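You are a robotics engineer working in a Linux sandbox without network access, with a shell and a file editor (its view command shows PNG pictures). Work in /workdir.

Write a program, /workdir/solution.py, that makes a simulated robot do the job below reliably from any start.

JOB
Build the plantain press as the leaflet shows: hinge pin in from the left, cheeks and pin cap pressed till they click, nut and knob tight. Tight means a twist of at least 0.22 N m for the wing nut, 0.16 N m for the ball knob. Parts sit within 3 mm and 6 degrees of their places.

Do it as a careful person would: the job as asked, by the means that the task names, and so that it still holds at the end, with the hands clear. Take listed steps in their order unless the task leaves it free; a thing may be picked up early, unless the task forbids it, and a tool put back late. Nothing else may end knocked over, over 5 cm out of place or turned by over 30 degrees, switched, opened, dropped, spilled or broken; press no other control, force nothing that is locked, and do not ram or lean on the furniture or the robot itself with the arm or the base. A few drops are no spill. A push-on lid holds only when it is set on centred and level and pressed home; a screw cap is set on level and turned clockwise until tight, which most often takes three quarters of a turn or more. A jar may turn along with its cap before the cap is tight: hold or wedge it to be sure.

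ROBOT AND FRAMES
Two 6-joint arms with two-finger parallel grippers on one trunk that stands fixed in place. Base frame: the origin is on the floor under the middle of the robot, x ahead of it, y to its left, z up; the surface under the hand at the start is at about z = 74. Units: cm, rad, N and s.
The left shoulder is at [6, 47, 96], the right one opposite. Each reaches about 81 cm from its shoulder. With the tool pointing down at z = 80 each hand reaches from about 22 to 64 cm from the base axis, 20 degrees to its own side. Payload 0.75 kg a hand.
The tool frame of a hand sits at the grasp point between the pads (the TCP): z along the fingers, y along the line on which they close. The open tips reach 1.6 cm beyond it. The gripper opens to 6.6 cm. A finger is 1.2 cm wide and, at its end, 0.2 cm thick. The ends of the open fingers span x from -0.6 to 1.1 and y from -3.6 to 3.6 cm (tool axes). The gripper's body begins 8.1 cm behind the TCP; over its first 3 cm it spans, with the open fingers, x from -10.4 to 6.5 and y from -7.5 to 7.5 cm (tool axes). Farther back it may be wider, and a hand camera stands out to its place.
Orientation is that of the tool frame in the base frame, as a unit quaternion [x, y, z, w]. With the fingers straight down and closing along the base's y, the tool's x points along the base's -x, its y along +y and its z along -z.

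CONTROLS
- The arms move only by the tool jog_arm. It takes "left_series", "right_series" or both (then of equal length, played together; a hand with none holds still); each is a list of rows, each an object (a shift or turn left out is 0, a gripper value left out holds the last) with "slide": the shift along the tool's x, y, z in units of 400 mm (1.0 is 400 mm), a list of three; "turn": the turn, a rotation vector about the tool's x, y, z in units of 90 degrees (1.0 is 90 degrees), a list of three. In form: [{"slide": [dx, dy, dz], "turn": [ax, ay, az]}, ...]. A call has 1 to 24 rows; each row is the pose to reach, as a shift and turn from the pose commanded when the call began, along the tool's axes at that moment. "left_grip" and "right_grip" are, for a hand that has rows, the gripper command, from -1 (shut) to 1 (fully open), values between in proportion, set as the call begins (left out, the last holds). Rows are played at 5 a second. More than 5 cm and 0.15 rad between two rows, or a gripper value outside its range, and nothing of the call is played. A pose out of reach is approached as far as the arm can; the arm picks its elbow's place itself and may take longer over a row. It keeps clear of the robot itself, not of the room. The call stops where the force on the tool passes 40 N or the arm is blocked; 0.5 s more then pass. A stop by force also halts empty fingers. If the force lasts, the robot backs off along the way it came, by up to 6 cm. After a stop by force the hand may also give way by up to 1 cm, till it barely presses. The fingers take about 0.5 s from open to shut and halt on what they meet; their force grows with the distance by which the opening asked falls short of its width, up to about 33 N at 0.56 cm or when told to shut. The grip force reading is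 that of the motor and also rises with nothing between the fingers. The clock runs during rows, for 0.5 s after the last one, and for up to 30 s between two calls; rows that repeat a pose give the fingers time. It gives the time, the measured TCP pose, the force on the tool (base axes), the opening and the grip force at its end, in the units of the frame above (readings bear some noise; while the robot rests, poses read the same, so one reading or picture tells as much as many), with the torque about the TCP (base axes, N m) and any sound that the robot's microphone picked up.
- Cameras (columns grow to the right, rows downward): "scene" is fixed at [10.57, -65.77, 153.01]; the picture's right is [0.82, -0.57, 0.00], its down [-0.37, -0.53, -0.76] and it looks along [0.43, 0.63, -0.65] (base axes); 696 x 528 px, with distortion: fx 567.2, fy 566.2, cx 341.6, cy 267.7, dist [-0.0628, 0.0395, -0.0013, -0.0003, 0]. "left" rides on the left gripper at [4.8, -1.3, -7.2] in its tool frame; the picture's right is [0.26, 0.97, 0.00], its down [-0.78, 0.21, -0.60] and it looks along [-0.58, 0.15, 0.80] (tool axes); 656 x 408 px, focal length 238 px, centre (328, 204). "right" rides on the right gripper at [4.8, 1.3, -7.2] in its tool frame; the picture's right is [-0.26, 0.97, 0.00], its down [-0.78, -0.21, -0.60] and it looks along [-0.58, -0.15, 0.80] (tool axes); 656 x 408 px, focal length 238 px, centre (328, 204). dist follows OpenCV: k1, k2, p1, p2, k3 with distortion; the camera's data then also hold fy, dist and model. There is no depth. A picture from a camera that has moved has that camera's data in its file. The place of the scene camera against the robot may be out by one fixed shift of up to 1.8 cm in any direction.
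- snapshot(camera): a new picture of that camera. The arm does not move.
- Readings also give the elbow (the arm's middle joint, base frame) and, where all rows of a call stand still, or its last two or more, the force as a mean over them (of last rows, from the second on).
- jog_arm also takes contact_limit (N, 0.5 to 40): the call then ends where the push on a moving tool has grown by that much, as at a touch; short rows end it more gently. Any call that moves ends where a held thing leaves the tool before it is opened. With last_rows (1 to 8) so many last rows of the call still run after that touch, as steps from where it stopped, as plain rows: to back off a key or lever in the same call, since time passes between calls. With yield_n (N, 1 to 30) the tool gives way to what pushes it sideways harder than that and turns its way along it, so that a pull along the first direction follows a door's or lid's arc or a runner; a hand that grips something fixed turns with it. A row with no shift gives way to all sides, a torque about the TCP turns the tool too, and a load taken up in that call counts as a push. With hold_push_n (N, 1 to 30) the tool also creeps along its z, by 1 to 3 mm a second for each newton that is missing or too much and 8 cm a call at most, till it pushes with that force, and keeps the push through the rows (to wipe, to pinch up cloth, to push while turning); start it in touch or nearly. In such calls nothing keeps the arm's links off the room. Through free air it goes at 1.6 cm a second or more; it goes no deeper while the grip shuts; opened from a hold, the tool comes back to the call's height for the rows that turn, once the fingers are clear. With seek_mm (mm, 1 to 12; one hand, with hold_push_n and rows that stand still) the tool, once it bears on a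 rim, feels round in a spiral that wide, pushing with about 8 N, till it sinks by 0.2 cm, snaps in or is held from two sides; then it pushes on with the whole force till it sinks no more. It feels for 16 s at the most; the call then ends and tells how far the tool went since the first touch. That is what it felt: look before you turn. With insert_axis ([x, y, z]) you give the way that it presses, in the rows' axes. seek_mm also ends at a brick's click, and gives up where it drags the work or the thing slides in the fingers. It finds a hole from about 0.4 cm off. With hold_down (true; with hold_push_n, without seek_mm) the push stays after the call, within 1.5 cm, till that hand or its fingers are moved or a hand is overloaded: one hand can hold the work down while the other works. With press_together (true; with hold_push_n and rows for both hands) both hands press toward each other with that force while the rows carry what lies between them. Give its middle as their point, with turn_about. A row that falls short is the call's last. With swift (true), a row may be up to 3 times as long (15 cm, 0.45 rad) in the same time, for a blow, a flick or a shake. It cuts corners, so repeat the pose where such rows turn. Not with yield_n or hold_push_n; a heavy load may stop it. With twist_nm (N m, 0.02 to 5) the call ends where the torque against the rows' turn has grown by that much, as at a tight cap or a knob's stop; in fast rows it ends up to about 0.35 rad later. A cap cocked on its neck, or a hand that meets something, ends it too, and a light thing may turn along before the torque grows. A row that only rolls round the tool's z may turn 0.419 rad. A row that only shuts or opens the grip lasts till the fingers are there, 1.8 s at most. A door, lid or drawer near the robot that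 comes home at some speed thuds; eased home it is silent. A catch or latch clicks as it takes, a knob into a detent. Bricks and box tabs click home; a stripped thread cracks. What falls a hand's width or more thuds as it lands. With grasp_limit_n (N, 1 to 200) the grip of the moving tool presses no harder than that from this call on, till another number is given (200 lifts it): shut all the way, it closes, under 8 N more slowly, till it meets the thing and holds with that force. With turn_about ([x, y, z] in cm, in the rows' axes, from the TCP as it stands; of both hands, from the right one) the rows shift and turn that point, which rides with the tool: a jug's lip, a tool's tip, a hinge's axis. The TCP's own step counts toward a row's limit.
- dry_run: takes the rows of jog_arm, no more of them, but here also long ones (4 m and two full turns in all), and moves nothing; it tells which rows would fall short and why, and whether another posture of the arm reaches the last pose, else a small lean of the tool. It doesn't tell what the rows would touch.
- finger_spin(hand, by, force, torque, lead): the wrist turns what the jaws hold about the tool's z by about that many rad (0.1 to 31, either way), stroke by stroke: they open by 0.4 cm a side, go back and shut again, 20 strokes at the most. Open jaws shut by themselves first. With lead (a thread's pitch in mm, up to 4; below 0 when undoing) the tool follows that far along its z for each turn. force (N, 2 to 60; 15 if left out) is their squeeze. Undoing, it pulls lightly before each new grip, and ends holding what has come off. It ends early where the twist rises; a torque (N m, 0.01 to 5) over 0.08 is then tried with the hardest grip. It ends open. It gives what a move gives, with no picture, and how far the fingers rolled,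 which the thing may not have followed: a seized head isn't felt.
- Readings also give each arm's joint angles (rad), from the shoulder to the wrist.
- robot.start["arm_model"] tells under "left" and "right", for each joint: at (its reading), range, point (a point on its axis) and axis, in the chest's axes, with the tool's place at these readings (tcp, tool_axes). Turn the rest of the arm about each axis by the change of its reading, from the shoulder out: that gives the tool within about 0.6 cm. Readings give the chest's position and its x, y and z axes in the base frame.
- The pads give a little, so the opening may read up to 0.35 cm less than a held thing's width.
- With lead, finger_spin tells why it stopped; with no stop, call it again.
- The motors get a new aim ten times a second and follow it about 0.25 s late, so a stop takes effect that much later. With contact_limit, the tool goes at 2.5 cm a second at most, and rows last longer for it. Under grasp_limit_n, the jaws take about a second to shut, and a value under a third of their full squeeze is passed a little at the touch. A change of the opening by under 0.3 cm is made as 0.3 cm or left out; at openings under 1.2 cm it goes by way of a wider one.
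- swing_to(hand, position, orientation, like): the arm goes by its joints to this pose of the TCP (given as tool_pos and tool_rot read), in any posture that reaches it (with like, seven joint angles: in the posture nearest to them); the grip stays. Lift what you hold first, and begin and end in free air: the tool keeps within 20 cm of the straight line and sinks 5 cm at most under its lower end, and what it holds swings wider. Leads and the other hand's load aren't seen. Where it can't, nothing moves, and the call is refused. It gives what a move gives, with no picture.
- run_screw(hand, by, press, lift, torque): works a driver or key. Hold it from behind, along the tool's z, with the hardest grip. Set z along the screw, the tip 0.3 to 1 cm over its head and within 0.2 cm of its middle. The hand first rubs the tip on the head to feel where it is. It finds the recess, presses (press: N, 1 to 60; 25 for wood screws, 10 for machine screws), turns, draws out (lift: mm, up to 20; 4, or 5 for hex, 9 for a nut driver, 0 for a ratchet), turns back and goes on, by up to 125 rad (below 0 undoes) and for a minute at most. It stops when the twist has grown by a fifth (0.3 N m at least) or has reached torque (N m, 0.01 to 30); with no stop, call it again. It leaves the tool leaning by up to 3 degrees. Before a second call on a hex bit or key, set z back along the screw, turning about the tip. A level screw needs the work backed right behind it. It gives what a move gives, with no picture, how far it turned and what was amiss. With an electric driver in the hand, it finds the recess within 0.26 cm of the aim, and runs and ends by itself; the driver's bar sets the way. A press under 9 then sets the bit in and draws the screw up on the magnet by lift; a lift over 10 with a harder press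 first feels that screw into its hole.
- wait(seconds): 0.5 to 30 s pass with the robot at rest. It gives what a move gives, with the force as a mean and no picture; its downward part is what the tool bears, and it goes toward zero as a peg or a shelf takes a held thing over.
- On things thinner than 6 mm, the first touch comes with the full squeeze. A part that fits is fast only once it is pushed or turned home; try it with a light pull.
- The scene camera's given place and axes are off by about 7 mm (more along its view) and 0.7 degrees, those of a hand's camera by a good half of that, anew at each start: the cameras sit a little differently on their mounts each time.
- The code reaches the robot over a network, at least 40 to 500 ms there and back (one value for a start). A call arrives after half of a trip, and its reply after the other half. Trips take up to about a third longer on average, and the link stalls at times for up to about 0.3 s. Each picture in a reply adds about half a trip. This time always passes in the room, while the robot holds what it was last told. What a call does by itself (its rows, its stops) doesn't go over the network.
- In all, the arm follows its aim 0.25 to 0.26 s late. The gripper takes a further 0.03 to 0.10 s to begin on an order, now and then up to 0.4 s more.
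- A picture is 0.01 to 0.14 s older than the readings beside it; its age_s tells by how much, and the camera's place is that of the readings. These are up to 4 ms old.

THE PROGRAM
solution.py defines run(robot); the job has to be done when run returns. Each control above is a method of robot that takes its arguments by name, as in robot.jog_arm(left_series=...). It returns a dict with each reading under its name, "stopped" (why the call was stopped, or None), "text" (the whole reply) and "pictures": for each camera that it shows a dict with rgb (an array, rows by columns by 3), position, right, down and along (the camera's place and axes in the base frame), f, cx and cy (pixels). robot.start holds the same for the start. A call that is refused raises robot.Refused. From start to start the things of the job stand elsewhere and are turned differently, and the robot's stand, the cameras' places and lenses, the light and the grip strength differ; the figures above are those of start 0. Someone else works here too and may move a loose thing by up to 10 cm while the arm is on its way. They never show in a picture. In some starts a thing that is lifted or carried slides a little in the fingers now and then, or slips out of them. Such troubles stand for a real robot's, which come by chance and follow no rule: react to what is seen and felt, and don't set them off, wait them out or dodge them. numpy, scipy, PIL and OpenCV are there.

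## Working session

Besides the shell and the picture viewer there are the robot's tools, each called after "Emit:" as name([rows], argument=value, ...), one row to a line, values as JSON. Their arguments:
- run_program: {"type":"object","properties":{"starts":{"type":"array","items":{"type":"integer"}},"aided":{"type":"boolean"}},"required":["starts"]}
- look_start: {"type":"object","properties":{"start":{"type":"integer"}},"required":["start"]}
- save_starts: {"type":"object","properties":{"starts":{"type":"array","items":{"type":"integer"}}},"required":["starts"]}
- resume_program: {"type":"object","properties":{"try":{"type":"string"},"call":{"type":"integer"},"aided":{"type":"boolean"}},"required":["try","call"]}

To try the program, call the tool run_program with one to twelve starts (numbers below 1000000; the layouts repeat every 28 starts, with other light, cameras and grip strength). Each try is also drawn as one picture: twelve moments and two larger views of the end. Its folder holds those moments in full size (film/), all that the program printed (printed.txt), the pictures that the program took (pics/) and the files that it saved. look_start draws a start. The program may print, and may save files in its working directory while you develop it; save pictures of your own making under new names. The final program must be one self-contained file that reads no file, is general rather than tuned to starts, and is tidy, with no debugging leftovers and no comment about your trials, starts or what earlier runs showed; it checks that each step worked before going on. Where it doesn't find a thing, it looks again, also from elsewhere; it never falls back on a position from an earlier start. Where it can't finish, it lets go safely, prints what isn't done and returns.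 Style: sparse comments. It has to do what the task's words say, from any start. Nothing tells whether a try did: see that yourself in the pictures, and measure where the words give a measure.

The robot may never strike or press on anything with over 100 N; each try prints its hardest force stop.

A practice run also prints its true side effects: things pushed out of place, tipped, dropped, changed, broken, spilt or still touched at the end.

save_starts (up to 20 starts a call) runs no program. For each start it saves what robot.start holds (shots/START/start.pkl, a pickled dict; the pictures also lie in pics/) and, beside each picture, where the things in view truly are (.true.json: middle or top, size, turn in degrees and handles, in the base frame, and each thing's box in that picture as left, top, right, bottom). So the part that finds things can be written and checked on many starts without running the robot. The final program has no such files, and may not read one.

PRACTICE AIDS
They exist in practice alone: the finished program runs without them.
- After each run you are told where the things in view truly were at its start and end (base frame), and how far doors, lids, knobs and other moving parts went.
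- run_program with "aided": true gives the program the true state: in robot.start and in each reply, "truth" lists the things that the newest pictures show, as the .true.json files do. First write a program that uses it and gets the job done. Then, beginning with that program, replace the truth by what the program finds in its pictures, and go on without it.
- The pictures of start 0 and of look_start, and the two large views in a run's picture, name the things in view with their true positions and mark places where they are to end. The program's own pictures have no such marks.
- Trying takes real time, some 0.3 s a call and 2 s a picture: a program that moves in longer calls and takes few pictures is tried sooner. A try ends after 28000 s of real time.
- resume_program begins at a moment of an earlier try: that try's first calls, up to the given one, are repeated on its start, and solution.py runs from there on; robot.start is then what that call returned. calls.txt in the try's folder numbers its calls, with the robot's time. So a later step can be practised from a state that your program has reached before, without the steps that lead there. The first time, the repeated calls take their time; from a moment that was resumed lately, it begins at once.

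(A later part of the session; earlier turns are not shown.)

```bash
cd /workdir && cat src/c_vision.py src/e_scene.py
```

```text
# Colours: log(red / green), log(blue / green) and log brightness against the table's, with their spreads.
COLOURS = {
    'table': ((0.0, 0.0, -0.25), (0.11, 0.16, 0.6)),
    'green': ((-0.6, -0.42, -0.9), (0.27, 0.24, 0.7)),
    'slot': ((-0.35, -0.35, -1.7), (0.3, 0.3, 0.6)),
    'oak': ((0.3, -0.62, -0.3), (0.12, 0.2, 0.7)),
    'beech': ((0.25, -0.38, -0.1), (0.12, 0.2, 0.6)),
    'bore': ((0.35, -0.45, -1.0), (0.2, 0.3, 0.6)),
    'white': ((0.02, -0.04, 0.15), (0.1, 0.15, 0.35)),
    'hollow': ((0.08, -0.12, -0.7), (0.16, 0.25, 0.8)),
    'steel': ((0.02, -0.06, -0.15), (0.14, 0.25, 0.6)),
    'black': ((0.02, 0.0, -1.6), (0.18, 0.22, 0.42)),
    'red': ((1.1, -0.05, -0.6), (0.35, 0.2, 0.7)),
    'socket': ((0.85, -0.05, -1.5), (0.35, 0.2, 0.5)),
    'brass': ((0.22, -1.0, -0.3), (0.13, 0.25, 0.7)),
}
COLOURS['finger'] = COLOURS['black']
NAMES = list(COLOURS)
MEANS, SPREADS = np.array(list(COLOURS.values())).transpose(1, 0, 2)
TABLE_ID, FINGER_ID = NAMES.index('table'), NAMES.index('finger')
FINE_SLACK = 0.08


def tones(rgb):
    c = np.log(rgb + 8.0)
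    return np.stack([c[..., 0] - c[..., 1], c[..., 2] - c[..., 1], np.log(rgb.mean(-1) + 8.0)], -1)


def table_tone(rgb):
    t = tones(cv2.blur(rgb, (5, 5))[::4, ::4].astype(np.float32)).reshape(-1, 3)
    t = t[(abs(t[:, 0] - 0.05) < 0.22) & (abs(t[:, 1] + 0.08) < 0.26) & (t[:, 2] > 4.2)]
    return np.median(t, 0) if len(t) > 200 else None


class View:
    """One picture. Shapes are given to it in the camera's frame."""

    def __init__(self, picture, grey):
        self.rgb = picture['rgb']
        self.image = cv2.GaussianBlur(self.rgb.astype(np.float32), (0, 0), 0.6)
        self.f = picture['f']
        self.centre = np.array([picture['cx'], picture['cy']]) - 0.5
        self.size = np.array(self.rgb.shape[1::-1])
        self.pose = frame(*[picture[k] for k in ('right', 'down', 'along', 'position')])
        self.grey = grey

    def pixels(self, points):
        return self.f * points[..., :2] / np.maximum(points[..., 2:], 1e-3) + self.centre

    def rays(self, uv):
        return np.concatenate([(uv - self.centre) / self.f, np.ones_like(uv[..., :1])], -1)

    def inside(self, uv, margin=2):
        return ((uv > margin) & (uv < self.size - 1 - margin)).all(-1)

    def sample(self, uv):
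        return cv2.remap(self.image, uv.astype(np.float32), None, cv2.INTER_LINEAR, borderMode=cv2.BORDER_REPLICATE)

    def likeness(self, rgb, colour):
        d = (tones(rgb) - self.grey - MEANS[colour]) / SPREADS[colour]
        return 1 / (1 + ((d ** 2).sum(-1) / 5) ** 3)

    def cast(self, shape, uv):
        """Depth, solid and colour that the model shows at these pixels."""
        rays = self.rays(uv)
        depth, owner = np.full(len(uv), np.inf), np.full(len(uv), -1)
        for i, (planes, ends, _, _) in enumerate(shape.solids):
            points, pick = ends.reshape(-1, 3), np.arange(len(uv))
            if points[:, 2].min() > 0.1:
                seen = self.pixels(points)
                pick = pick[((uv >= seen.min(0)) & (uv <= seen.max(0))).all(1)]
            slope = rays[pick] @ planes[:, :3].T + 1e-12
            t = -planes[:, 3] / slope
            near, far = np.where(slope < 0, t, 0).max(1), np.where(slope > 0, t, np.inf).min(1)
            hit = (near < far) & (near > 0) & (near < depth[pick])
            depth[pick[hit]], owner[pick[hit]] = near[hit], i
        return depth, owner, np.array([NAMES.index(s[3]) for s in shape.solids] + [TABLE_ID])[owner]

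    def edges(self, shape, others, step):
        """Points on the shape's visible edges, their normals in the picture and the colours on either side."""
        lines, owners = [], []
        for i, (planes, ends, sides, _) in enumerate(shape.solids):
            front = (planes[:, 3] > 0)[sides]
            sharp = (planes[sides[:, 0], :3] * planes[sides[:, 1], :3]).sum(1) < 0.6
            lines.append(ends[(front[:, 0] != front[:, 1]) | (front[:, 0] & sharp)])
            owners.append(np.full(len(lines[-1]), i))
        lines, owners = np.concatenate(lines), np.concatenate(owners)
        keep = lines[:, :, 2].max(1) > 1.6
        a, b, owners = lines[keep, 0], lines[keep, 1], owners[keep]
        for p, q in ((a, b), (b, a)):
            cut = p[:, 2] < 1.5
            p[cut] += (q - p)[cut] * ((1.5 - p[cut, 2]) / (q - p)[cut, 2])[:, None]
        along = self.pixels(b) - self.pixels(a)
        length = norm(along, axis=1) + 1e-9
        marks = np.arange(step / 2, length.sum(), step)
        line = np.searchsorted(np.cumsum(length), marks)
        s = 1 - (np.cumsum(length)[line] - marks) / length[line]
        s = s * a[line, 2] / (s * a[line, 2] + (1 - s) * b[line, 2])
        points = a[line] + s[:, None] * (b - a)[line]
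        keep = self.inside(self.pixels(points), 4)
        points, line = points[keep], line[keep]
        normal = (along / length[:, None])[line] @ [[0, 1], [-1, 0]]
        uv, whole = self.pixels(points), shape + others
        depth, owner, colour = [v.reshape(2, -1) for v in self.cast(whole, np.r_[uv - normal, uv + normal])]
        own = owner == owners[line]
        hidden = self.cast(whole, uv)[0] < points[:, 2] - 0.06
        keep = own.any(0) & ~hidden & ~(~own & (depth < points[:, 2] - 0.6)).any(0)
        if shape.solids[0][3] != 'finger':
            keep &= (self.cast(others, np.r_[uv - 3 * normal, uv + 3 * normal])[2] != FINGER_ID).reshape(2, -1).all(0)
        keep &= (colour != FINGER_ID).any(0)
        return points[keep], normal[keep], colour[:, keep]

    def profile(self, uv, normal, colour, reach):
        """How well each place along each normal looks like the edge that is expected there."""
        t = np.arange(-reach - 3, reach + 3.1, 0.5)
        line = uv[:, None] + t[:, None] * normal[:, None]
        side = (normal @ [[0, 1.2], [-1.2, 0]])[:, None]
        rgb = (self.sample(line) + self.sample(line + side) + self.sample(line - side)) / 3
        before, after = rgb[:, 2:-10], rgb[:, 10:-2]
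        slope = norm(rgb[:, 2:] - rgb[:, :-2], axis=-1)
        low, mid, high = slope[:, 4:-6], slope[:, 5:-5], slope[:, 6:-4]
        place = t[6:-6] + 0.25 * np.clip((high - low) / (2 * mid - low - high + 1e-6), -1, 1)
        contrast = norm(np.log((after + 12) / (before + 12)), axis=-1)
        score = ((mid >= low) & (mid > high)) * contrast ** 3 / (contrast ** 3 + 0.2 ** 3)
        first, second = colour[0][:, None], colour[1][:, None]
        beyond = [np.maximum(self.likeness(c, k), 0.25 * (k == TABLE_ID)) for c, k in ((before, first), (after, second))]
        expected = ((MEANS[second] - MEANS[first]) * (tones(after) - tones(before)) * [3, 3, 1]).sum(-1)
        score *= beyond[0] * beyond[1] * np.where(first == second, 0.4, np.where(expected > 0, 1, 0.2))
        return place, score * self.inside(line[:, 6:-6])

    def fit(self, shape, prior, spread, others, reach, start=None, step=4, fewest=8):
        """Moves the shape's pose until its edges match. spread is the covariance of the prior, in the shape's
        own axes. Returns the pose, the share of the edges that were found and the covariance."""
        pose, weight = prior if start is None else start, inv(spread)
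        for wide, narrow in ((reach, max(reach / 5, 1.5)), (max(reach / 3, 3), 1.2), (2.5, 0.7)):
            points, normal, colour = self.edges(shape.at(pose), others, step)
            if len(points) < 8:
                return prior, 0.0, spread
            place, score = self.profile(self.pixels(points), normal, colour, int(1.3 * wide) + 1)
            pull = self.f / points[:, 2:] * np.c_[normal, -(normal * points[:, :2]).sum(1) / points[:, 2]]
            pull = pull @ pose[:3, :3]
            jacobian = np.c_[pull, np.cross(carry(inv(pose), points), pull)]
            offset, move = untwist(inv(prior) @ pose), np.zeros(6)
            for sigma in np.geomspace(wide / 1.5, narrow, 10):
                w = score * np.exp(-0.5 * ((place - (jacobian @ move)[:, None]) / sigma) ** 2)
                total = w.sum(1) + 1e-9
                trust = total / (total + 0.15) / max(0.5 * sigma, 1.0) ** 2 * step / 8
                info = jacobian.T @ (jacobian * trust[:, None]) + weight
                move = np.linalg.solve(info, jacobian.T @ (trust * (w * place).sum(1) / total) - weight @ offset)
            pose = pose @ twist(move)
        plain = colour[0] != colour[1]
        return pose, (total[plain] > 0.1).sum() / max(plain.sum(), fewest), inv(info)

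    def candidates(self, camera, shape, others, yaws, count):
        """Likely places of a thing that lies on the table, from a plan view of its first solid's colour."""
        cell, corner = 0.4, np.array([15.0, -45.0])
        body = Shape(shape.solids[:1]).corners()
        plan = corner + cell * np.stack(np.meshgrid(np.arange(190), np.arange(270), indexing='ij'), -1)
        points = carry(inv(camera), np.dstack([plan, np.full(plan.shape[:2], TABLE + 0.75 * body[:, 2].max())]))
        uv = self.pixels(points)
        seen = self.inside(uv) & (points[..., 2] > 3)
        seen[seen] = self.cast(others, uv[seen])[2] != FINGER_ID
        match = self.likeness(self.sample(uv), NAMES.index(shape.solids[0][3]))
        match = np.where(seen, 2 * match - 1, 0).astype(np.float32)
        half, found = int(norm(body[:, :2], axis=1).max() / cell) + 6, []
        for yaw in yaws:
            outline = cv2.convexHull((carry(turn('z', yaw), body)[:, 1::-1] / cell + half).round().astype(np.int32))
            inner = cv2.fillConvexPoly(np.zeros((2 * half + 1,) * 2, np.float32), outline, 1)
            rim = cv2.dilate(inner, np.ones((7, 7))) - inner
            score = cv2.filter2D(match, -1, inner / inner.sum() - 0.5 * rim / rim.sum(), borderType=cv2.BORDER_CONSTANT)
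            peaks = (score == cv2.dilate(score, np.ones((half, half)))) & (score > 0.3)
            found += [(s, *xy, yaw) for s, xy in zip(score[peaks], plan[peaks])]
        best = []
        for _, x, y, yaw in sorted(found, reverse=True):
            if len(best) < count and all(np.hypot(x - a, y - b) > half * cell / 2 for a, b, _ in best):
                best.append((x, y, yaw))
        return best


class Scan:
    """A picture made ready for the search for a stray part: how much each pixel looks like an edge
    of each direction and of each of the part's colours. Edges of known things count for nothing."""

    def __init__(self, view, camera, shape, others, point):
        self.view, self.camera, self.shape, self.others = view, camera, shape, others
        self.girth = 2 * np.sort(np.ptp(shape.corners(), axis=0))[1:].sum()
        self.cell = np.clip(self.girth / 60, 0.25, 0.8)
        uv = np.mgrid[2:view.size[1] + 2:4, 2:view.size[0] + 2:4][::-1].transpose(1, 2, 0)
        depth, _, colour = view.cast(others, uv.reshape(-1, 2))
        self.front = (depth + np.where(colour == NAMES.index('oak'), 1.0, 0.3)).reshape(uv.shape[:2])
        colours = sorted({NAMES.index(s[3]) for s in shape.solids})
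        self.layer = np.array([colours.index(c) + 1 if c in colours else 0 for c in range(len(NAMES))])
        likes = [view.likeness(view.image, c).astype(np.float32) for c in colours]
        gx, gy = (cv2.Sobel(np.log(view.image + 12), -1, *order) / 3 for order in ((1, 0), (0, 1)))
        points, normals, _ = view.edges(others, Shape(), 1.5)
        cues = []
        for x, y in [(np.cos(a), np.sin(a)) for a in np.arange(16, dtype=np.float32) * np.pi / 8]:
            along, across = ((x * gx + y * gy) ** 2).sum(-1), ((x * gy - y * gx) ** 2).sum(-1)
            known = np.zeros_like(along)
            known[tuple(view.pixels(points[abs(normals @ (x, y)) > 0.9]).round().astype(int).T[::-1])] = 0.7
            edge = np.minimum(along / (along + 5 * across + 0.16 ** 2), 1 - cv2.dilate(known, np.ones((7, 7))))
            behind = [cv2.warpAffine(like, np.array([[1, 0, 2 * x], [0, 1, 2 * y]]), edge.shape[::-1]) for like in likes]
            cues.append([(255 * edge * like).astype(np.uint8) for like in [1] + behind])
        self.cues = {}
        for slack in (self.cell, FINE_SLACK):
            kernel = np.ones((2 * int(min(slack * view.f / carry(inv(camera), point)[2], 6)) + 1,) * 2)
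            self.cues[slack] = np.array([[cv2.dilate(cue, kernel) for cue in row] for row in cues])

    def score(self, pose, shifts, slack):
        """How much of the part shows at this pose, moved by each of the shifts; its edges may be off by slack."""
        view, pose = self.view, inv(self.camera) @ pose
        scale = view.f / max(pose[2, 3], 5)
        step = max(2 * slack * scale, 2)
        points, normal, colour = view.edges(self.shape.at(pose), Shape(), step)
        apart, (first, second) = view.pixels(points) - view.pixels(points)[:, None], self.layer[colour]
        across = (apart * normal).sum(-1)
        twins = (abs(across) < 1.5 + 0.6 * step) & ((apart ** 2).sum(-1) - across ** 2 < 0.3 * step ** 2)
        weight = (1 + (first != second) * (first * second > 0)) / (twins & (abs(normal @ normal.T) > 0.9)).sum(0)
        way = np.round(np.arctan2(normal[:, 1], normal[:, 0]) * 8 / np.pi).astype(int)
        points = points + (shifts @ self.camera[:3, :3])[:, None]
        uv, cues = view.pixels(points), self.cues[slack]
        u, v = np.clip(uv + 0.5, 0, view.size - 1).astype(int).transpose(2, 0, 1)
        gain = np.minimum(cues[way % 16, first, v, u], cues[(way + 8) % 16, second, v, u]) / 255 - np.where(first == second, 0.1, 0.3)
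        seen = view.inside(uv) & (points[..., 2] < self.front[v // 4, u // 4])
        return (seen * gain) @ weight * step / scale / self.girth


def best_first(tries):
    return sorted(tries, key=lambda t: -t[0])


def rank(scans, poses, shifts):
    """Each pose at the shift where it shows best, with its score."""
    scores = [np.mean([scan.score(pose, shifts, scan.cell) for scan in scans], 0) for pose in poses]
    return best_first((score.max(), shift(*shifts[score.argmax()]) @ pose) for score, pose in zip(scores, poses))


def refine(scans, pose):
    """Fits a part to several pictures in turn; returns its score and its pose."""
    spread, scores = spreads(scans[0].cell, 8), []
    for scan in 2 * scans:
        pose, share, left = scan.view.fit(scan.shape, inv(scan.camera) @ pose, spread, scan.others, 8, step=2, fewest=40)
        pose, spread = scan.camera @ pose, left + spreads(0.12, 1.5)
        scores.append(scan.score(pose, np.zeros((1, 3)), FINE_SLACK)[0] + 0.4 * (share - 0.8))
    return np.mean(scores[len(scans):]), pose

class Scene:
    """Where things are. A Kalman filter holds both arms' offsets and the places of the base and the boards."""

    def __init__(self, robot):
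        self.robot = robot
        self.left, self.right = Arm(robot, 'left'), Arm(robot, 'right')
        self.state = np.zeros(18 + 3 * len(HOLDERS))
        self.left.fix, self.right.fix = self.state[:9], self.state[9:18]
        arm = np.r_[np.radians([1.2, 0.7, 0.7, 3.5, 2.5, 2.5]), 0.4, 0.4, 0.3]
        self.doubt = np.diag(np.r_[arm, arm, np.ones(3 * len(HOLDERS))] ** 2)
        self.found, self.home, self.lost = set(), set(), {}
        self.sits = {part: (board, shift(*place)) for part, (board, place, _) in PARTS.items()}

    def other(self, arm):
        return self.left if arm is self.right else self.right

    def slots(self, holder):
        return 18 + 3 * HOLDERS.index(holder) + np.arange(3)

    def pose(self, holder):
        return flat(*self.state[self.slots(holder)])

    def unsure(self, holder, length, degrees):
        i = self.slots(holder)
        self.doubt[i, i] += np.array([length, length, degrees]) ** 2

    def whereabouts(self, part):
        holder, seat = self.sits[part]
        return self.pose(holder) @ seat

    def load(self, holder):
        return [part for part, (on, _) in self.sits.items() if on == holder]

    def shape(self, holder, without=()):
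        parts = [SHAPES[part].at(self.sits[part][1]) for part in self.load(holder) if part not in without]
        return sum(parts, Shape() if holder in without else SHAPES[holder])

    def snap(self, arm):
        picture = self.robot.snapshot(camera=arm.side)['pictures'][arm.side]
        return View(picture, arm.grey)

    def things(self, without=()):
        return sum((self.shape(h, without).at(self.pose(h)) for h in self.found), Shape())

    def surroundings(self, arm, without=()):
        """What the hand's camera should see, in its own frame."""
        near, other = fingers(arm.width), self.other(arm)
        if norm((other.pose - arm.pose)[:3, 3]) < 25:
            near += fingers(other.width).at(inv(arm.pose) @ other.pose)
        if arm.held and arm.held not in without:
            near += SHAPES[arm.held].at(arm.in_hand)
        return near.at(inv(arm.mount)) + self.things(without).at(inv(arm.pose @ arm.mount))

    def calibrate(self, arm):
        """Finds the camera's place on the hand from the outline of the fingers."""
        given, fits = inv(arm.mount), []
        for opening in (2.5, 4.5, 3.5, 5.5, 3.0, 4.0):
            arm.grip(opening)
            view = self.snap(arm)
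            view.grey = arm.grey = table_tone(view.rgb)
            blades, knuckles, roots = (fingers(arm.width, (piece,)) for piece in range(3))
            tries = []
            for depth in np.arange(-1.5, 1.6, 0.5):
                pose = view.fit(blades, given @ shift(z=depth), spreads((0.5, 0.5, 0.05), 0.2), Shape(), 32)[0]
                tries.append(view.fit(blades + knuckles, given, spreads(0.6, 0.3), roots.at(pose), 16, pose))
            pose = max(tries, key=lambda t: t[1])[0]
            pose, share, _ = view.fit(blades + knuckles, given, spreads(0.6, 0.3), roots.at(pose), 6, pose)
            note('calibrate', share, dg(inv(given) @ pose))
            for other in fits:
                if share > 0.9 - 0.05 * len(fits) and norm(untwist(inv(other) @ pose)[:3]) < 0.08:
                    arm.mount = inv(between(other, pose, 0.5))
                    return
            fits.append(pose)
        raise Trouble(f'the {arm.side} camera does not show its fingers clearly')

    def match(self, arm, view, holder, place, extra, reach, loose=()):
        """Fits a holder that is expected at place. Returns the share of its edges found
        and a function that enters the result in the filter."""
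        slots = np.r_[np.arange(9) + 9 * (arm is self.right), self.slots(holder)]

        def predict(v):
            return inv(arm.true_pose(arm.q, v[:9]) @ twist(v[12:]) @ arm.mount) @ flat(*v[9:12])

        values = np.r_[arm.fix, place, np.zeros(6)]
        prior = predict(values)
        slopes = np.stack([untwist(inv(prior) @ predict(values + 1e-4 * e)) / 1e-4 for e in np.eye(18)], 1)
        H = np.zeros((6, len(self.state)))
        H[:, slots] = slopes[:, :12]
        doubt = self.doubt.copy()
        doubt[slots[9:], slots[9:]] += np.array([extra[0], extra[0], extra[1]]) ** 2
        spread = H @ doubt @ H.T + slopes[:, 12:] @ spreads(0.08, 0.3) @ slopes[:, 12:].T
        others = self.surroundings(arm, [thing for thing in [holder] + self.load(holder) if thing not in loose])
        pose, share, left = view.fit(self.shape(holder, loose), prior, spread, others, reach, fewest=2 * reach + 10 * extra[0])

        def accept():
            gain = doubt @ H.T @ inv(spread)
            self.state[slots[9:]] = place
            self.state += gain @ untwist(inv(prior) @ pose)
            self.doubt = doubt - gain @ (spread - left) @ gain.T
            self.found.add(holder)
            return arm.pose @ arm.mount @ pose

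        return share, accept

    def search(self, arm, view, holder):
        shape, tries = self.shape(holder), []
        yaws, turns = (range(-90, 90, 4), (0,)) if holder == 'base' else (range(-45, 45, 4), (0, 90, 180, 270))
        for x, y, yaw in view.candidates(arm.pose @ arm.mount, shape, fingers(arm.width).at(inv(arm.mount)), yaws, 3):
            if any((norm(self.state[self.slots(h)[:2]] - (x, y)) < 14) != (h == holder) for h in self.found):
                continue
            for more in turns:
                share, accept = self.match(arm, view, holder, (x, y, yaw + more), (3, 6), 16)
                tries.append((share - 0.02 * (more > 0), accept))
        share, accept = max(tries, key=lambda t: t[0], default=(0, None))
        note('search', holder, share)
        return (share - 0.1, accept) if share > 0.7 else (0, None)

    def look(self, arm, holder, view=None, loose=()):
        """The holder's pose as this hand sees it now, or None. Loose parts on it don't count."""
        view, tries = view or self.snap(arm), []
        if holder in self.found:
            for extra, reach, enough in (((0.1, 0.4), 10, 0.6), ((1.0, 4), 30, 0.85)):
                share, accept = self.match(arm, view, holder, self.state[self.slots(holder)].copy(), extra, reach, loose)
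                note('look', holder, share)
                if share > enough:
                    return accept()
                tries.append((share + 0.1 * (not tries) * (share > 0.4), accept))
        share, accept = max(tries + [self.search(arm, view, holder)], key=lambda t: t[0])
        return accept() if share > 0.45 else None

    def sight(self, arm, view, part, prior, spread, reach=8, fewest=8):
        """Fits one part near the pose prior. Returns its pose and the share of its edges found."""
        camera, others = arm.pose @ arm.mount, self.surroundings(arm, [part])
        pose, share, _ = view.fit(SHAPES[part], inv(camera) @ prior, spread, others, reach, step=2, fewest=fewest)
        return camera @ pose, share

    def nearest(self, point):
        return min(self.found, key=lambda holder: norm((point - self.pose(holder)[:3, 3])[:2]))

    def floor(self, xy):
        """Height of the table, board or base at these places."""
        heights = np.full(len(xy), TABLE)
        for holder in self.found:
            inside = abs(carry(inv(self.pose(holder)), np.c_[xy, heights])[:, :2]) < SHAPES[holder].corners()[:, :2].max(0)
            heights[inside.all(1)] = TABLE + (2.4 if holder == 'base' else 1.2)
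        return heights

    def spots(self, scans, part, centre, radius, guesses):
        """Likely poses of a stray part, at the guesses or anywhere round centre, with their scores."""
        cell, view, rests = scans[0].cell, scans[0].view, attitudes(part, 30)
        xy = np.mgrid[-radius:radius:cell, -radius:radius:cell].reshape(2, -1).T + centre[:2]
        places = np.c_[xy, self.floor(xy)]
        if 'lever' in self.home:
            places = np.r_[places, carry(self.whereabouts('lever'), np.mgrid[-13:9:cell, -1.5:1.6:cell, 2.2:3].reshape(3, -1).T)]
        places = places[view.inside(view.pixels(carry(inv(scans[0].camera), places))) & (places[:, 0] > TRUNK_FRONT)]
        found = [(score + 0.1, pose) for score, pose in rank(scans, guesses, cell * lattice(2))]
        for patch in np.unique(places // 8, axis=0):
            near = places[(places // 8 == patch).all(1)]
            found.append(rank(scans, [shift(*near.mean(0)) @ rest for rest in rests], near - near.mean(0))[0])
        return best_first(found)

    def study(self, scans, part, centre, guesses):
        """The score and pose of a stray part that close pictures show near centre. It may lean any way, but seldom does."""
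        def likely(score, pose):
            axis = pose[:3, 1 if part in ('pin', 'cap') else 2]
            return score - 0.3 * abs(axis[2]) * norm(axis[:2]), pose

        centre, picks = middle(part, self.spots(scans, part, centre, 4, guesses)[0][1]), []
        poses = [shift(*centre - middle(part, rest)) @ rest for rest in attitudes(part, 18)]
        for _, pose in best_first(likely(*t) for t in rank(scans, poses, scans[0].cell * lattice(4))):
            if len(picks) < 10 and all(angle(inv(pose) @ pick) > 25 for pick in picks):
                picks.append(pose)
        fits = [refine(scans, pose) for pose in guesses if norm(middle(part, pose) - centre) < 2]
        fits = [(score + 0.06, pose) for score, pose in fits] + [refine(scans, pose) for pose in picks]
        note('study', *['%.2f %s' % (s, T[:3, 1 if part in ('pin', 'cap') else 2].round(1)) for s, T in fits[:6]])
        score, pose = best_first(likely(*t) for t in fits)[0]
        gap = carry(pose, SHAPES[part].corners())[:, 2].min() - self.floor(centre[None, :2])[0]
        return score, shift(z=-gap * (abs(gap) < 0.4)) @ pose
```

```bash
cd /workdir && cat dbg.py m5.py m6.py sub.py show.py t10.py; ls runs | tail -30
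```

```text
# ---- development hooks ----
import pickle, time, traceback, base64, zlib
np.set_printoptions(precision=2, suppress=True, linewidth=170)
FITS, CLOCK, NSNAP, LOG = [], [0, 0], [0], []
_fit, _snap, _play = View.fit, Scene.snap, Arm.play
def fit_(self, shape, prior, spread, others, reach, start=None, step=4, fewest=8):
    r = _fit(self, shape, prior, spread, others, reach, start, step, fewest)
    if shape.solids[0][3] != 'finger':
        self.fits.append((shape.solids, prior, spread, others.solids, reach, r[0], r[1]))
        self.fits[:] = self.fits[-6:]
    return r
def snap_(self, arm):
    v = _snap(self, arm); v.fits = []
    FITS.append(dict(call=CLOCK[0], side=arm.side, rgb=v.rgb, grey=v.grey, fits=v.fits, mount=arm.mount, width=arm.width, pose=arm.pose, held=arm.held, in_hand=arm.in_hand, sits=dict(self.sits), state=self.state.copy(), q=arm.q))
    return v
def play_(self, aims, **o):
    q = self.q.copy(); r = _play(self, aims, **o)
    LOG.append(dict(side=self.side, call=CLOCK[0], clock=CLOCK[1], q0=q, aims=np.array(aims), q=self.q.copy(), held=self.held, o=o, stopped=r, raw={k:v for k,v in self.robot.last.items() if k.startswith(self.side)}, force=self.force, moment=self.moment, J=self.forward(self.q)[1], slack=self.slack.copy()))
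    return r
View.fit, Scene.snap, Arm.play = fit_, snap_, play_
LOUD = ['FAIL', 'GAVE UP', 'RESULT']
SHOWN = []
def note(*a):
    line = ' '.join([f'[{CLOCK[0]} {CLOCK[1]:.0f}s v{len(FITS)-1}]'] + [str(round(float(x), 2) if isinstance(x, (float, np.floating)) else x) for x in a])
    open('notes.txt', 'a').write(line + '\n')
    if a and isinstance(a[0], str) and (a[0] in LOUD or a[0].startswith('Traceback')) or 'force on the tool' in line: print(line[:200], flush=True)
def dg(T):
    if T is None: return None
    v = untwist(T); return np.r_[v[:3], np.degrees(v[3:])]
def err(arm, goal, point):
    return dg(inv(goal @ arm.in_hand @ shift(*point)) @ arm.pose @ arm.in_hand @ shift(*point))
class Spy:
    def __init__(s, r): s.r = r; s.start = r.start; s.Refused = r.Refused; s.last = r.start
    def __getattr__(s, n):
        def f(**k):
            out = getattr(s.r, n)(**k); CLOCK[0] += 1; CLOCK[1] = out.get('clock', CLOCK[1])
            if 'clock' in out: s.last = out
            extra = [l for l in out['text'].split('\n') if l and not l.startswith(('clock', 'left_', 'right_', 'chest', 'left joints', 'right joints', 'taken', 'stops so far'))]
            if extra: note('DONE' if 'snap' in extra[0] else '', 'ROBOT', n, [l.replace('; the commanded pose is now the measured one','')[:230] for l in extra])
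            return out
        return f
def checkpoint(S, name):
    d = {k: v for k, v in S.__dict__.items() if k not in ('robot', 'left', 'right')}
    arms = [{k: v for k, v in a.__dict__.items() if k != 'robot'} for a in (S.left, S.right)]
    pickle.dump((CLOCK[0], d, arms), open(f'ck_{name.replace(" ", "_")}.pkl', 'wb')); note('checkpoint', name)
def restore(robot, cls):
    CLOCK[0], d, arms = pickle.loads(zlib.decompress(base64.b64decode(CHECKPOINT)))
    S = cls.__new__(cls); S.__dict__.update(d); S.robot = robot
    S.left, S.right = Arm.__new__(Arm), Arm.__new__(Arm)
    for a, d in zip((S.left, S.right), arms): a.__dict__.update(d); a.robot = robot
    S.left.fix, S.right.fix = S.state[:9], S.state[9:18]; S.__dict__.setdefault('lost', {})
    return S
def dump():
    for f in FITS: f['rgb'] = cv2.imencode('.png', f['rgb'])[1] if f['rgb'].ndim == 3 else f['rgb']
    pickle.dump(FITS, open('fits.pkl', 'wb')); pickle.dump(LOG, open('log.pkl', 'wb'))
def run(robot):
    try: main(Spy(robot))
    except Exception: note('FAIL', *[l.strip() for l in traceback.format_exc().splitlines() if l.strip()[0] not in '~^'][-7:])
    finally: dump()
def main(robot):
    if CHECKPOINT: S=restore(robot,Job);skip=FROM
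    else: S=Job(robot);skip=None
    if 'PREP' in globals(): exec(PREP)
    for name,step,part in S.steps():
        if name==skip: skip=None
        if skip: continue
        if not S.persist(step,part): note('GAVE UP',name);break
        checkpoint(S,name);note('DONE',name)
        if name==globals().get('UNTIL'): break
NAME={'right cheek':'hinge cheek','left cheek':'hinge cheek','cup':'cup mould','stop':'stop','punch':'punch','pin':'hinge pin','cap':'pin cap','washer':'washer','nut':'wing nut','knob':'ball knob','lever':'press lever'}
TRUTH=[None]
_snap2=Scene.snap
def snap2(self,arm):
    class R:
        def snapshot(s,**k):
            out=robot.snapshot(**k);TRUTH[0]=out.get('truth');return out
    robot,self.robot=self.robot,R()
    try: return _snap2(self,arm)
    finally: self.robot=robot
Scene.snap=snap2
_locate=Job.locate
def locate2(self,part):
    try: _locate(self,part)
    finally:
        ts=[t for t in TRUTH[0] or [] if NAME[part] in t.get('name','') and 'board' not in t['name']]
        P=None if part in self.lost else self.whereabouts(part)
        note('LOCATED',part,None if P is None else (middle(part,P).round(1),'z',P[:3,2].round(2),'yaw %.0f'%heading(P)),'TRUTH',[[t.get(k) for k in ('centre','yaw','tilt')] for t in ts])
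Job.locate=locate2
def drop(S,part,rng):
    arm=getattr(S,HANDLING[part].side);place=S.pose('base')@shift(*PARTS[part][2])
    S.take(arm,part,*S.prepare(arm,part,place))
    s=rng.uniform(0.1,0.75);T=arm.pose;T=shift(*(s*(place-T)[:2,3]))@T@turn('y',rng.uniform(-20,20))@turn('x',rng.uniform(-15,15))
    S.travel(arm,raised(arm,T));S.lost[part]=arm.pose@arm.in_hand;arm.held=None
    arm.grip(FULL_OPENING,8);note('DROPPED',part,S.lost[part][:3,3])
def regain(S,part):
    arm=getattr(S,HANDLING[part].side);place=S.pose('base')@shift(*PARTS[part][2])
    for p in list(S.lost): S.locate(p)
    if not arm.held: S.take(arm,part,*S.prepare(arm,part,place))
    s=1 if arm is S.left else -1
    S.travel(arm,hand(42+2*len(part),s*52 if s>0 else -42,79));arm.held=None;arm.grip(FULL_OPENING);S.park(arm)
def main(robot):
    rng=np.random.default_rng(int(abs(robot.start['left_tool_pos'][0])*1000)+SEED)
    S=Job(robot)
    for name,step,part in S.steps()[:2]: assert S.persist(step,part)
    checkpoint(S,'ready')
    groups=GROUPS[rng.integers(len(GROUPS))]
    for part in groups:
        try: drop(S,part,rng)
        except Trouble as e:
            note('SETUP',e)
            if not isinstance(e,Lost): continue
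            S.sits.pop(part,None);S.lost[part]=e.pose
        checkpoint(S,'dropped '+part);S.regroup(False)
        ok=S.persist(S.fit if part in ('right cheek','left cheek','cup','stop','punch') and part not in SKIP else lambda p:regain(S,p),part)
        note('RESULT',part,ok)
        if not ok: S.persist(S.empty_hands);S.lost.clear()
SEED=0;SKIP=['punch']
GROUPS=[['nut','right cheek','stop','washer'],['washer','cap','left cheek','cup'],['cap','nut','left cheek','stop'],['right cheek','nut','punch','pin']]
def sub(f,*pairs):
    s=open('/workdir/'+f).read()
    for a,b in zip(pairs[::2],pairs[1::2]):
        assert s.count(a)==1,(f,a,s.count(a))
        s=s.replace(a,b)
    open('/workdir/'+f,'w').write(s)
def between_(f,a,b,new):
    s=open('/workdir/'+f).read();i=s.index(a);j=s.index(b,i) if b else len(s)
    open('/workdir/'+f,'w').write(s[:i]+new+s[j:])
exec(open('/workdir/dev.py').read())
def load(run):
    return pickle.load(open(glob.glob(f'/workdir/runs/{run}*/fits.pkl')[-1],'rb'))
def view(f):
    v=View(dict(rgb=cv2.imdecode(f['rgb'],1),f=237.6,cx=328.,cy=204.,right=[1,0,0],down=[0,1,0],along=[0,0,1],position=[0,0,0]),f['grey']);return v
if __name__=='__main__':
    F=load(sys.argv[1]);s=float(sys.argv[2]);crop=eval(sys.argv[3]);ims=[]
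    for k in sys.argv[4:]:
        f=F[int(k)];v=view(f);last={}
        for t in f['fits']: last[len(t[0]),t[0][0][3]]=t
        im=overlay(v,[(Shape(t[0]).at(t[5]),Shape(t[3])) for t in last.values()],s,crop,.8)
        cv2.putText(im,f"{k} "+' '.join('%.2f'%t[6] for t in f['fits']),(3,14),0,.5,(0,0,255),1);ims.append(im)
    mont(ims,'/workdir/v/a.png',max(1,min(len(ims),int(1400//ims[0].shape[1]))))
exec(open('/workdir/dev.py').read())
import time
def note(*a): print('     ',*[round(float(x),1) if isinstance(x,(float,np.floating)) else x for x in a])
def dg(T):
    v = untwist(T); return np.r_[v[:3], np.degrees(v[3:])].round(1)
def load_ck(run,ck):
    _,d,arms=pickle.load(open(glob.glob(f'/workdir/runs/{run}*/ck_{ck}.pkl')[0],'rb'))
    S=Job.__new__(Job);S.__dict__.update(d);S.left,S.right=Arm.__new__(Arm),Arm.__new__(Arm)
    for a,d in zip((S.left,S.right),arms): a.__dict__.update(d)
    S.left.fix,S.right.fix=S.state[:9],S.state[9:18];return S
if __name__=='__main__':
  S=load_ck('056_start33','drawing_the_base_near');rng=np.random.default_rng(0)
  print(S.state[18:].reshape(3,3),S.free_spot(S.left),S.free_spot(S.right),S.free_spot(S.right,S.left))
  for a in (S.left,S.right):
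    for i in range(3):
        q=np.array([.5,.3,1.4,0,1.2,0])+rng.uniform(-1,1,6)*[.5,.4,.5,2.5,.8,2.8];print((a.posture(a.forward(q)[0])-q).round(3))
  for part in PARTS:
    if part=='lever': continue
    a=getattr(S,HANDLING[part].side);old=S.sits[part]
    for rests in RESTS[part]:
        xy=np.array([rng.uniform(45,60),rng.uniform(10,25) if a is S.left else rng.uniform(-10,10)])
        P=shift(*xy,S.floor(xy[None])[0])@rests[rng.integers(len(rests))]
        S.sits[part]='base',inv(S.pose('base'))@P;t=time.time()
        print(part,dg(P),'fallen',fallen(P))
        if not fallen(P) and S.plan_grip(a,part,S.pose('base')@shift(*PARTS[part][2]))[1]<25: continue
        try:
            b,g,w,tilt=S.plan_turning(part,False);c,rest=S.plan_rest(b,part,S.free_spot(a,b),g,w,tilt);T=rest@g
            print('      -> cost %.1f residual %.0f lean %.0f'%(c,np.degrees(np.arccos(min(rest[2,2],1))),np.degrees(np.arccos(-T[2,2]))*np.sign(-T[2,0])),'q',b.posture(P@g),b.posture(T),'%.1fs'%(time.time()-t))
        except Trouble as e: print(e)
    S.sits[part]=old
058_start8
058_start9
059_start12
059_start13
059_start14
059_start15
059_start16
059_start17
059_start18
059_start19
059_start20
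059_start21
060_start36
060_start37
060_start38
060_start39
060_start40
060_start41
060_start42
060_start43
061_start0
061_start1
061_start2
061_start3
061_start4
061_start5
061_start6
061_start7
061_start8
061_start9
```

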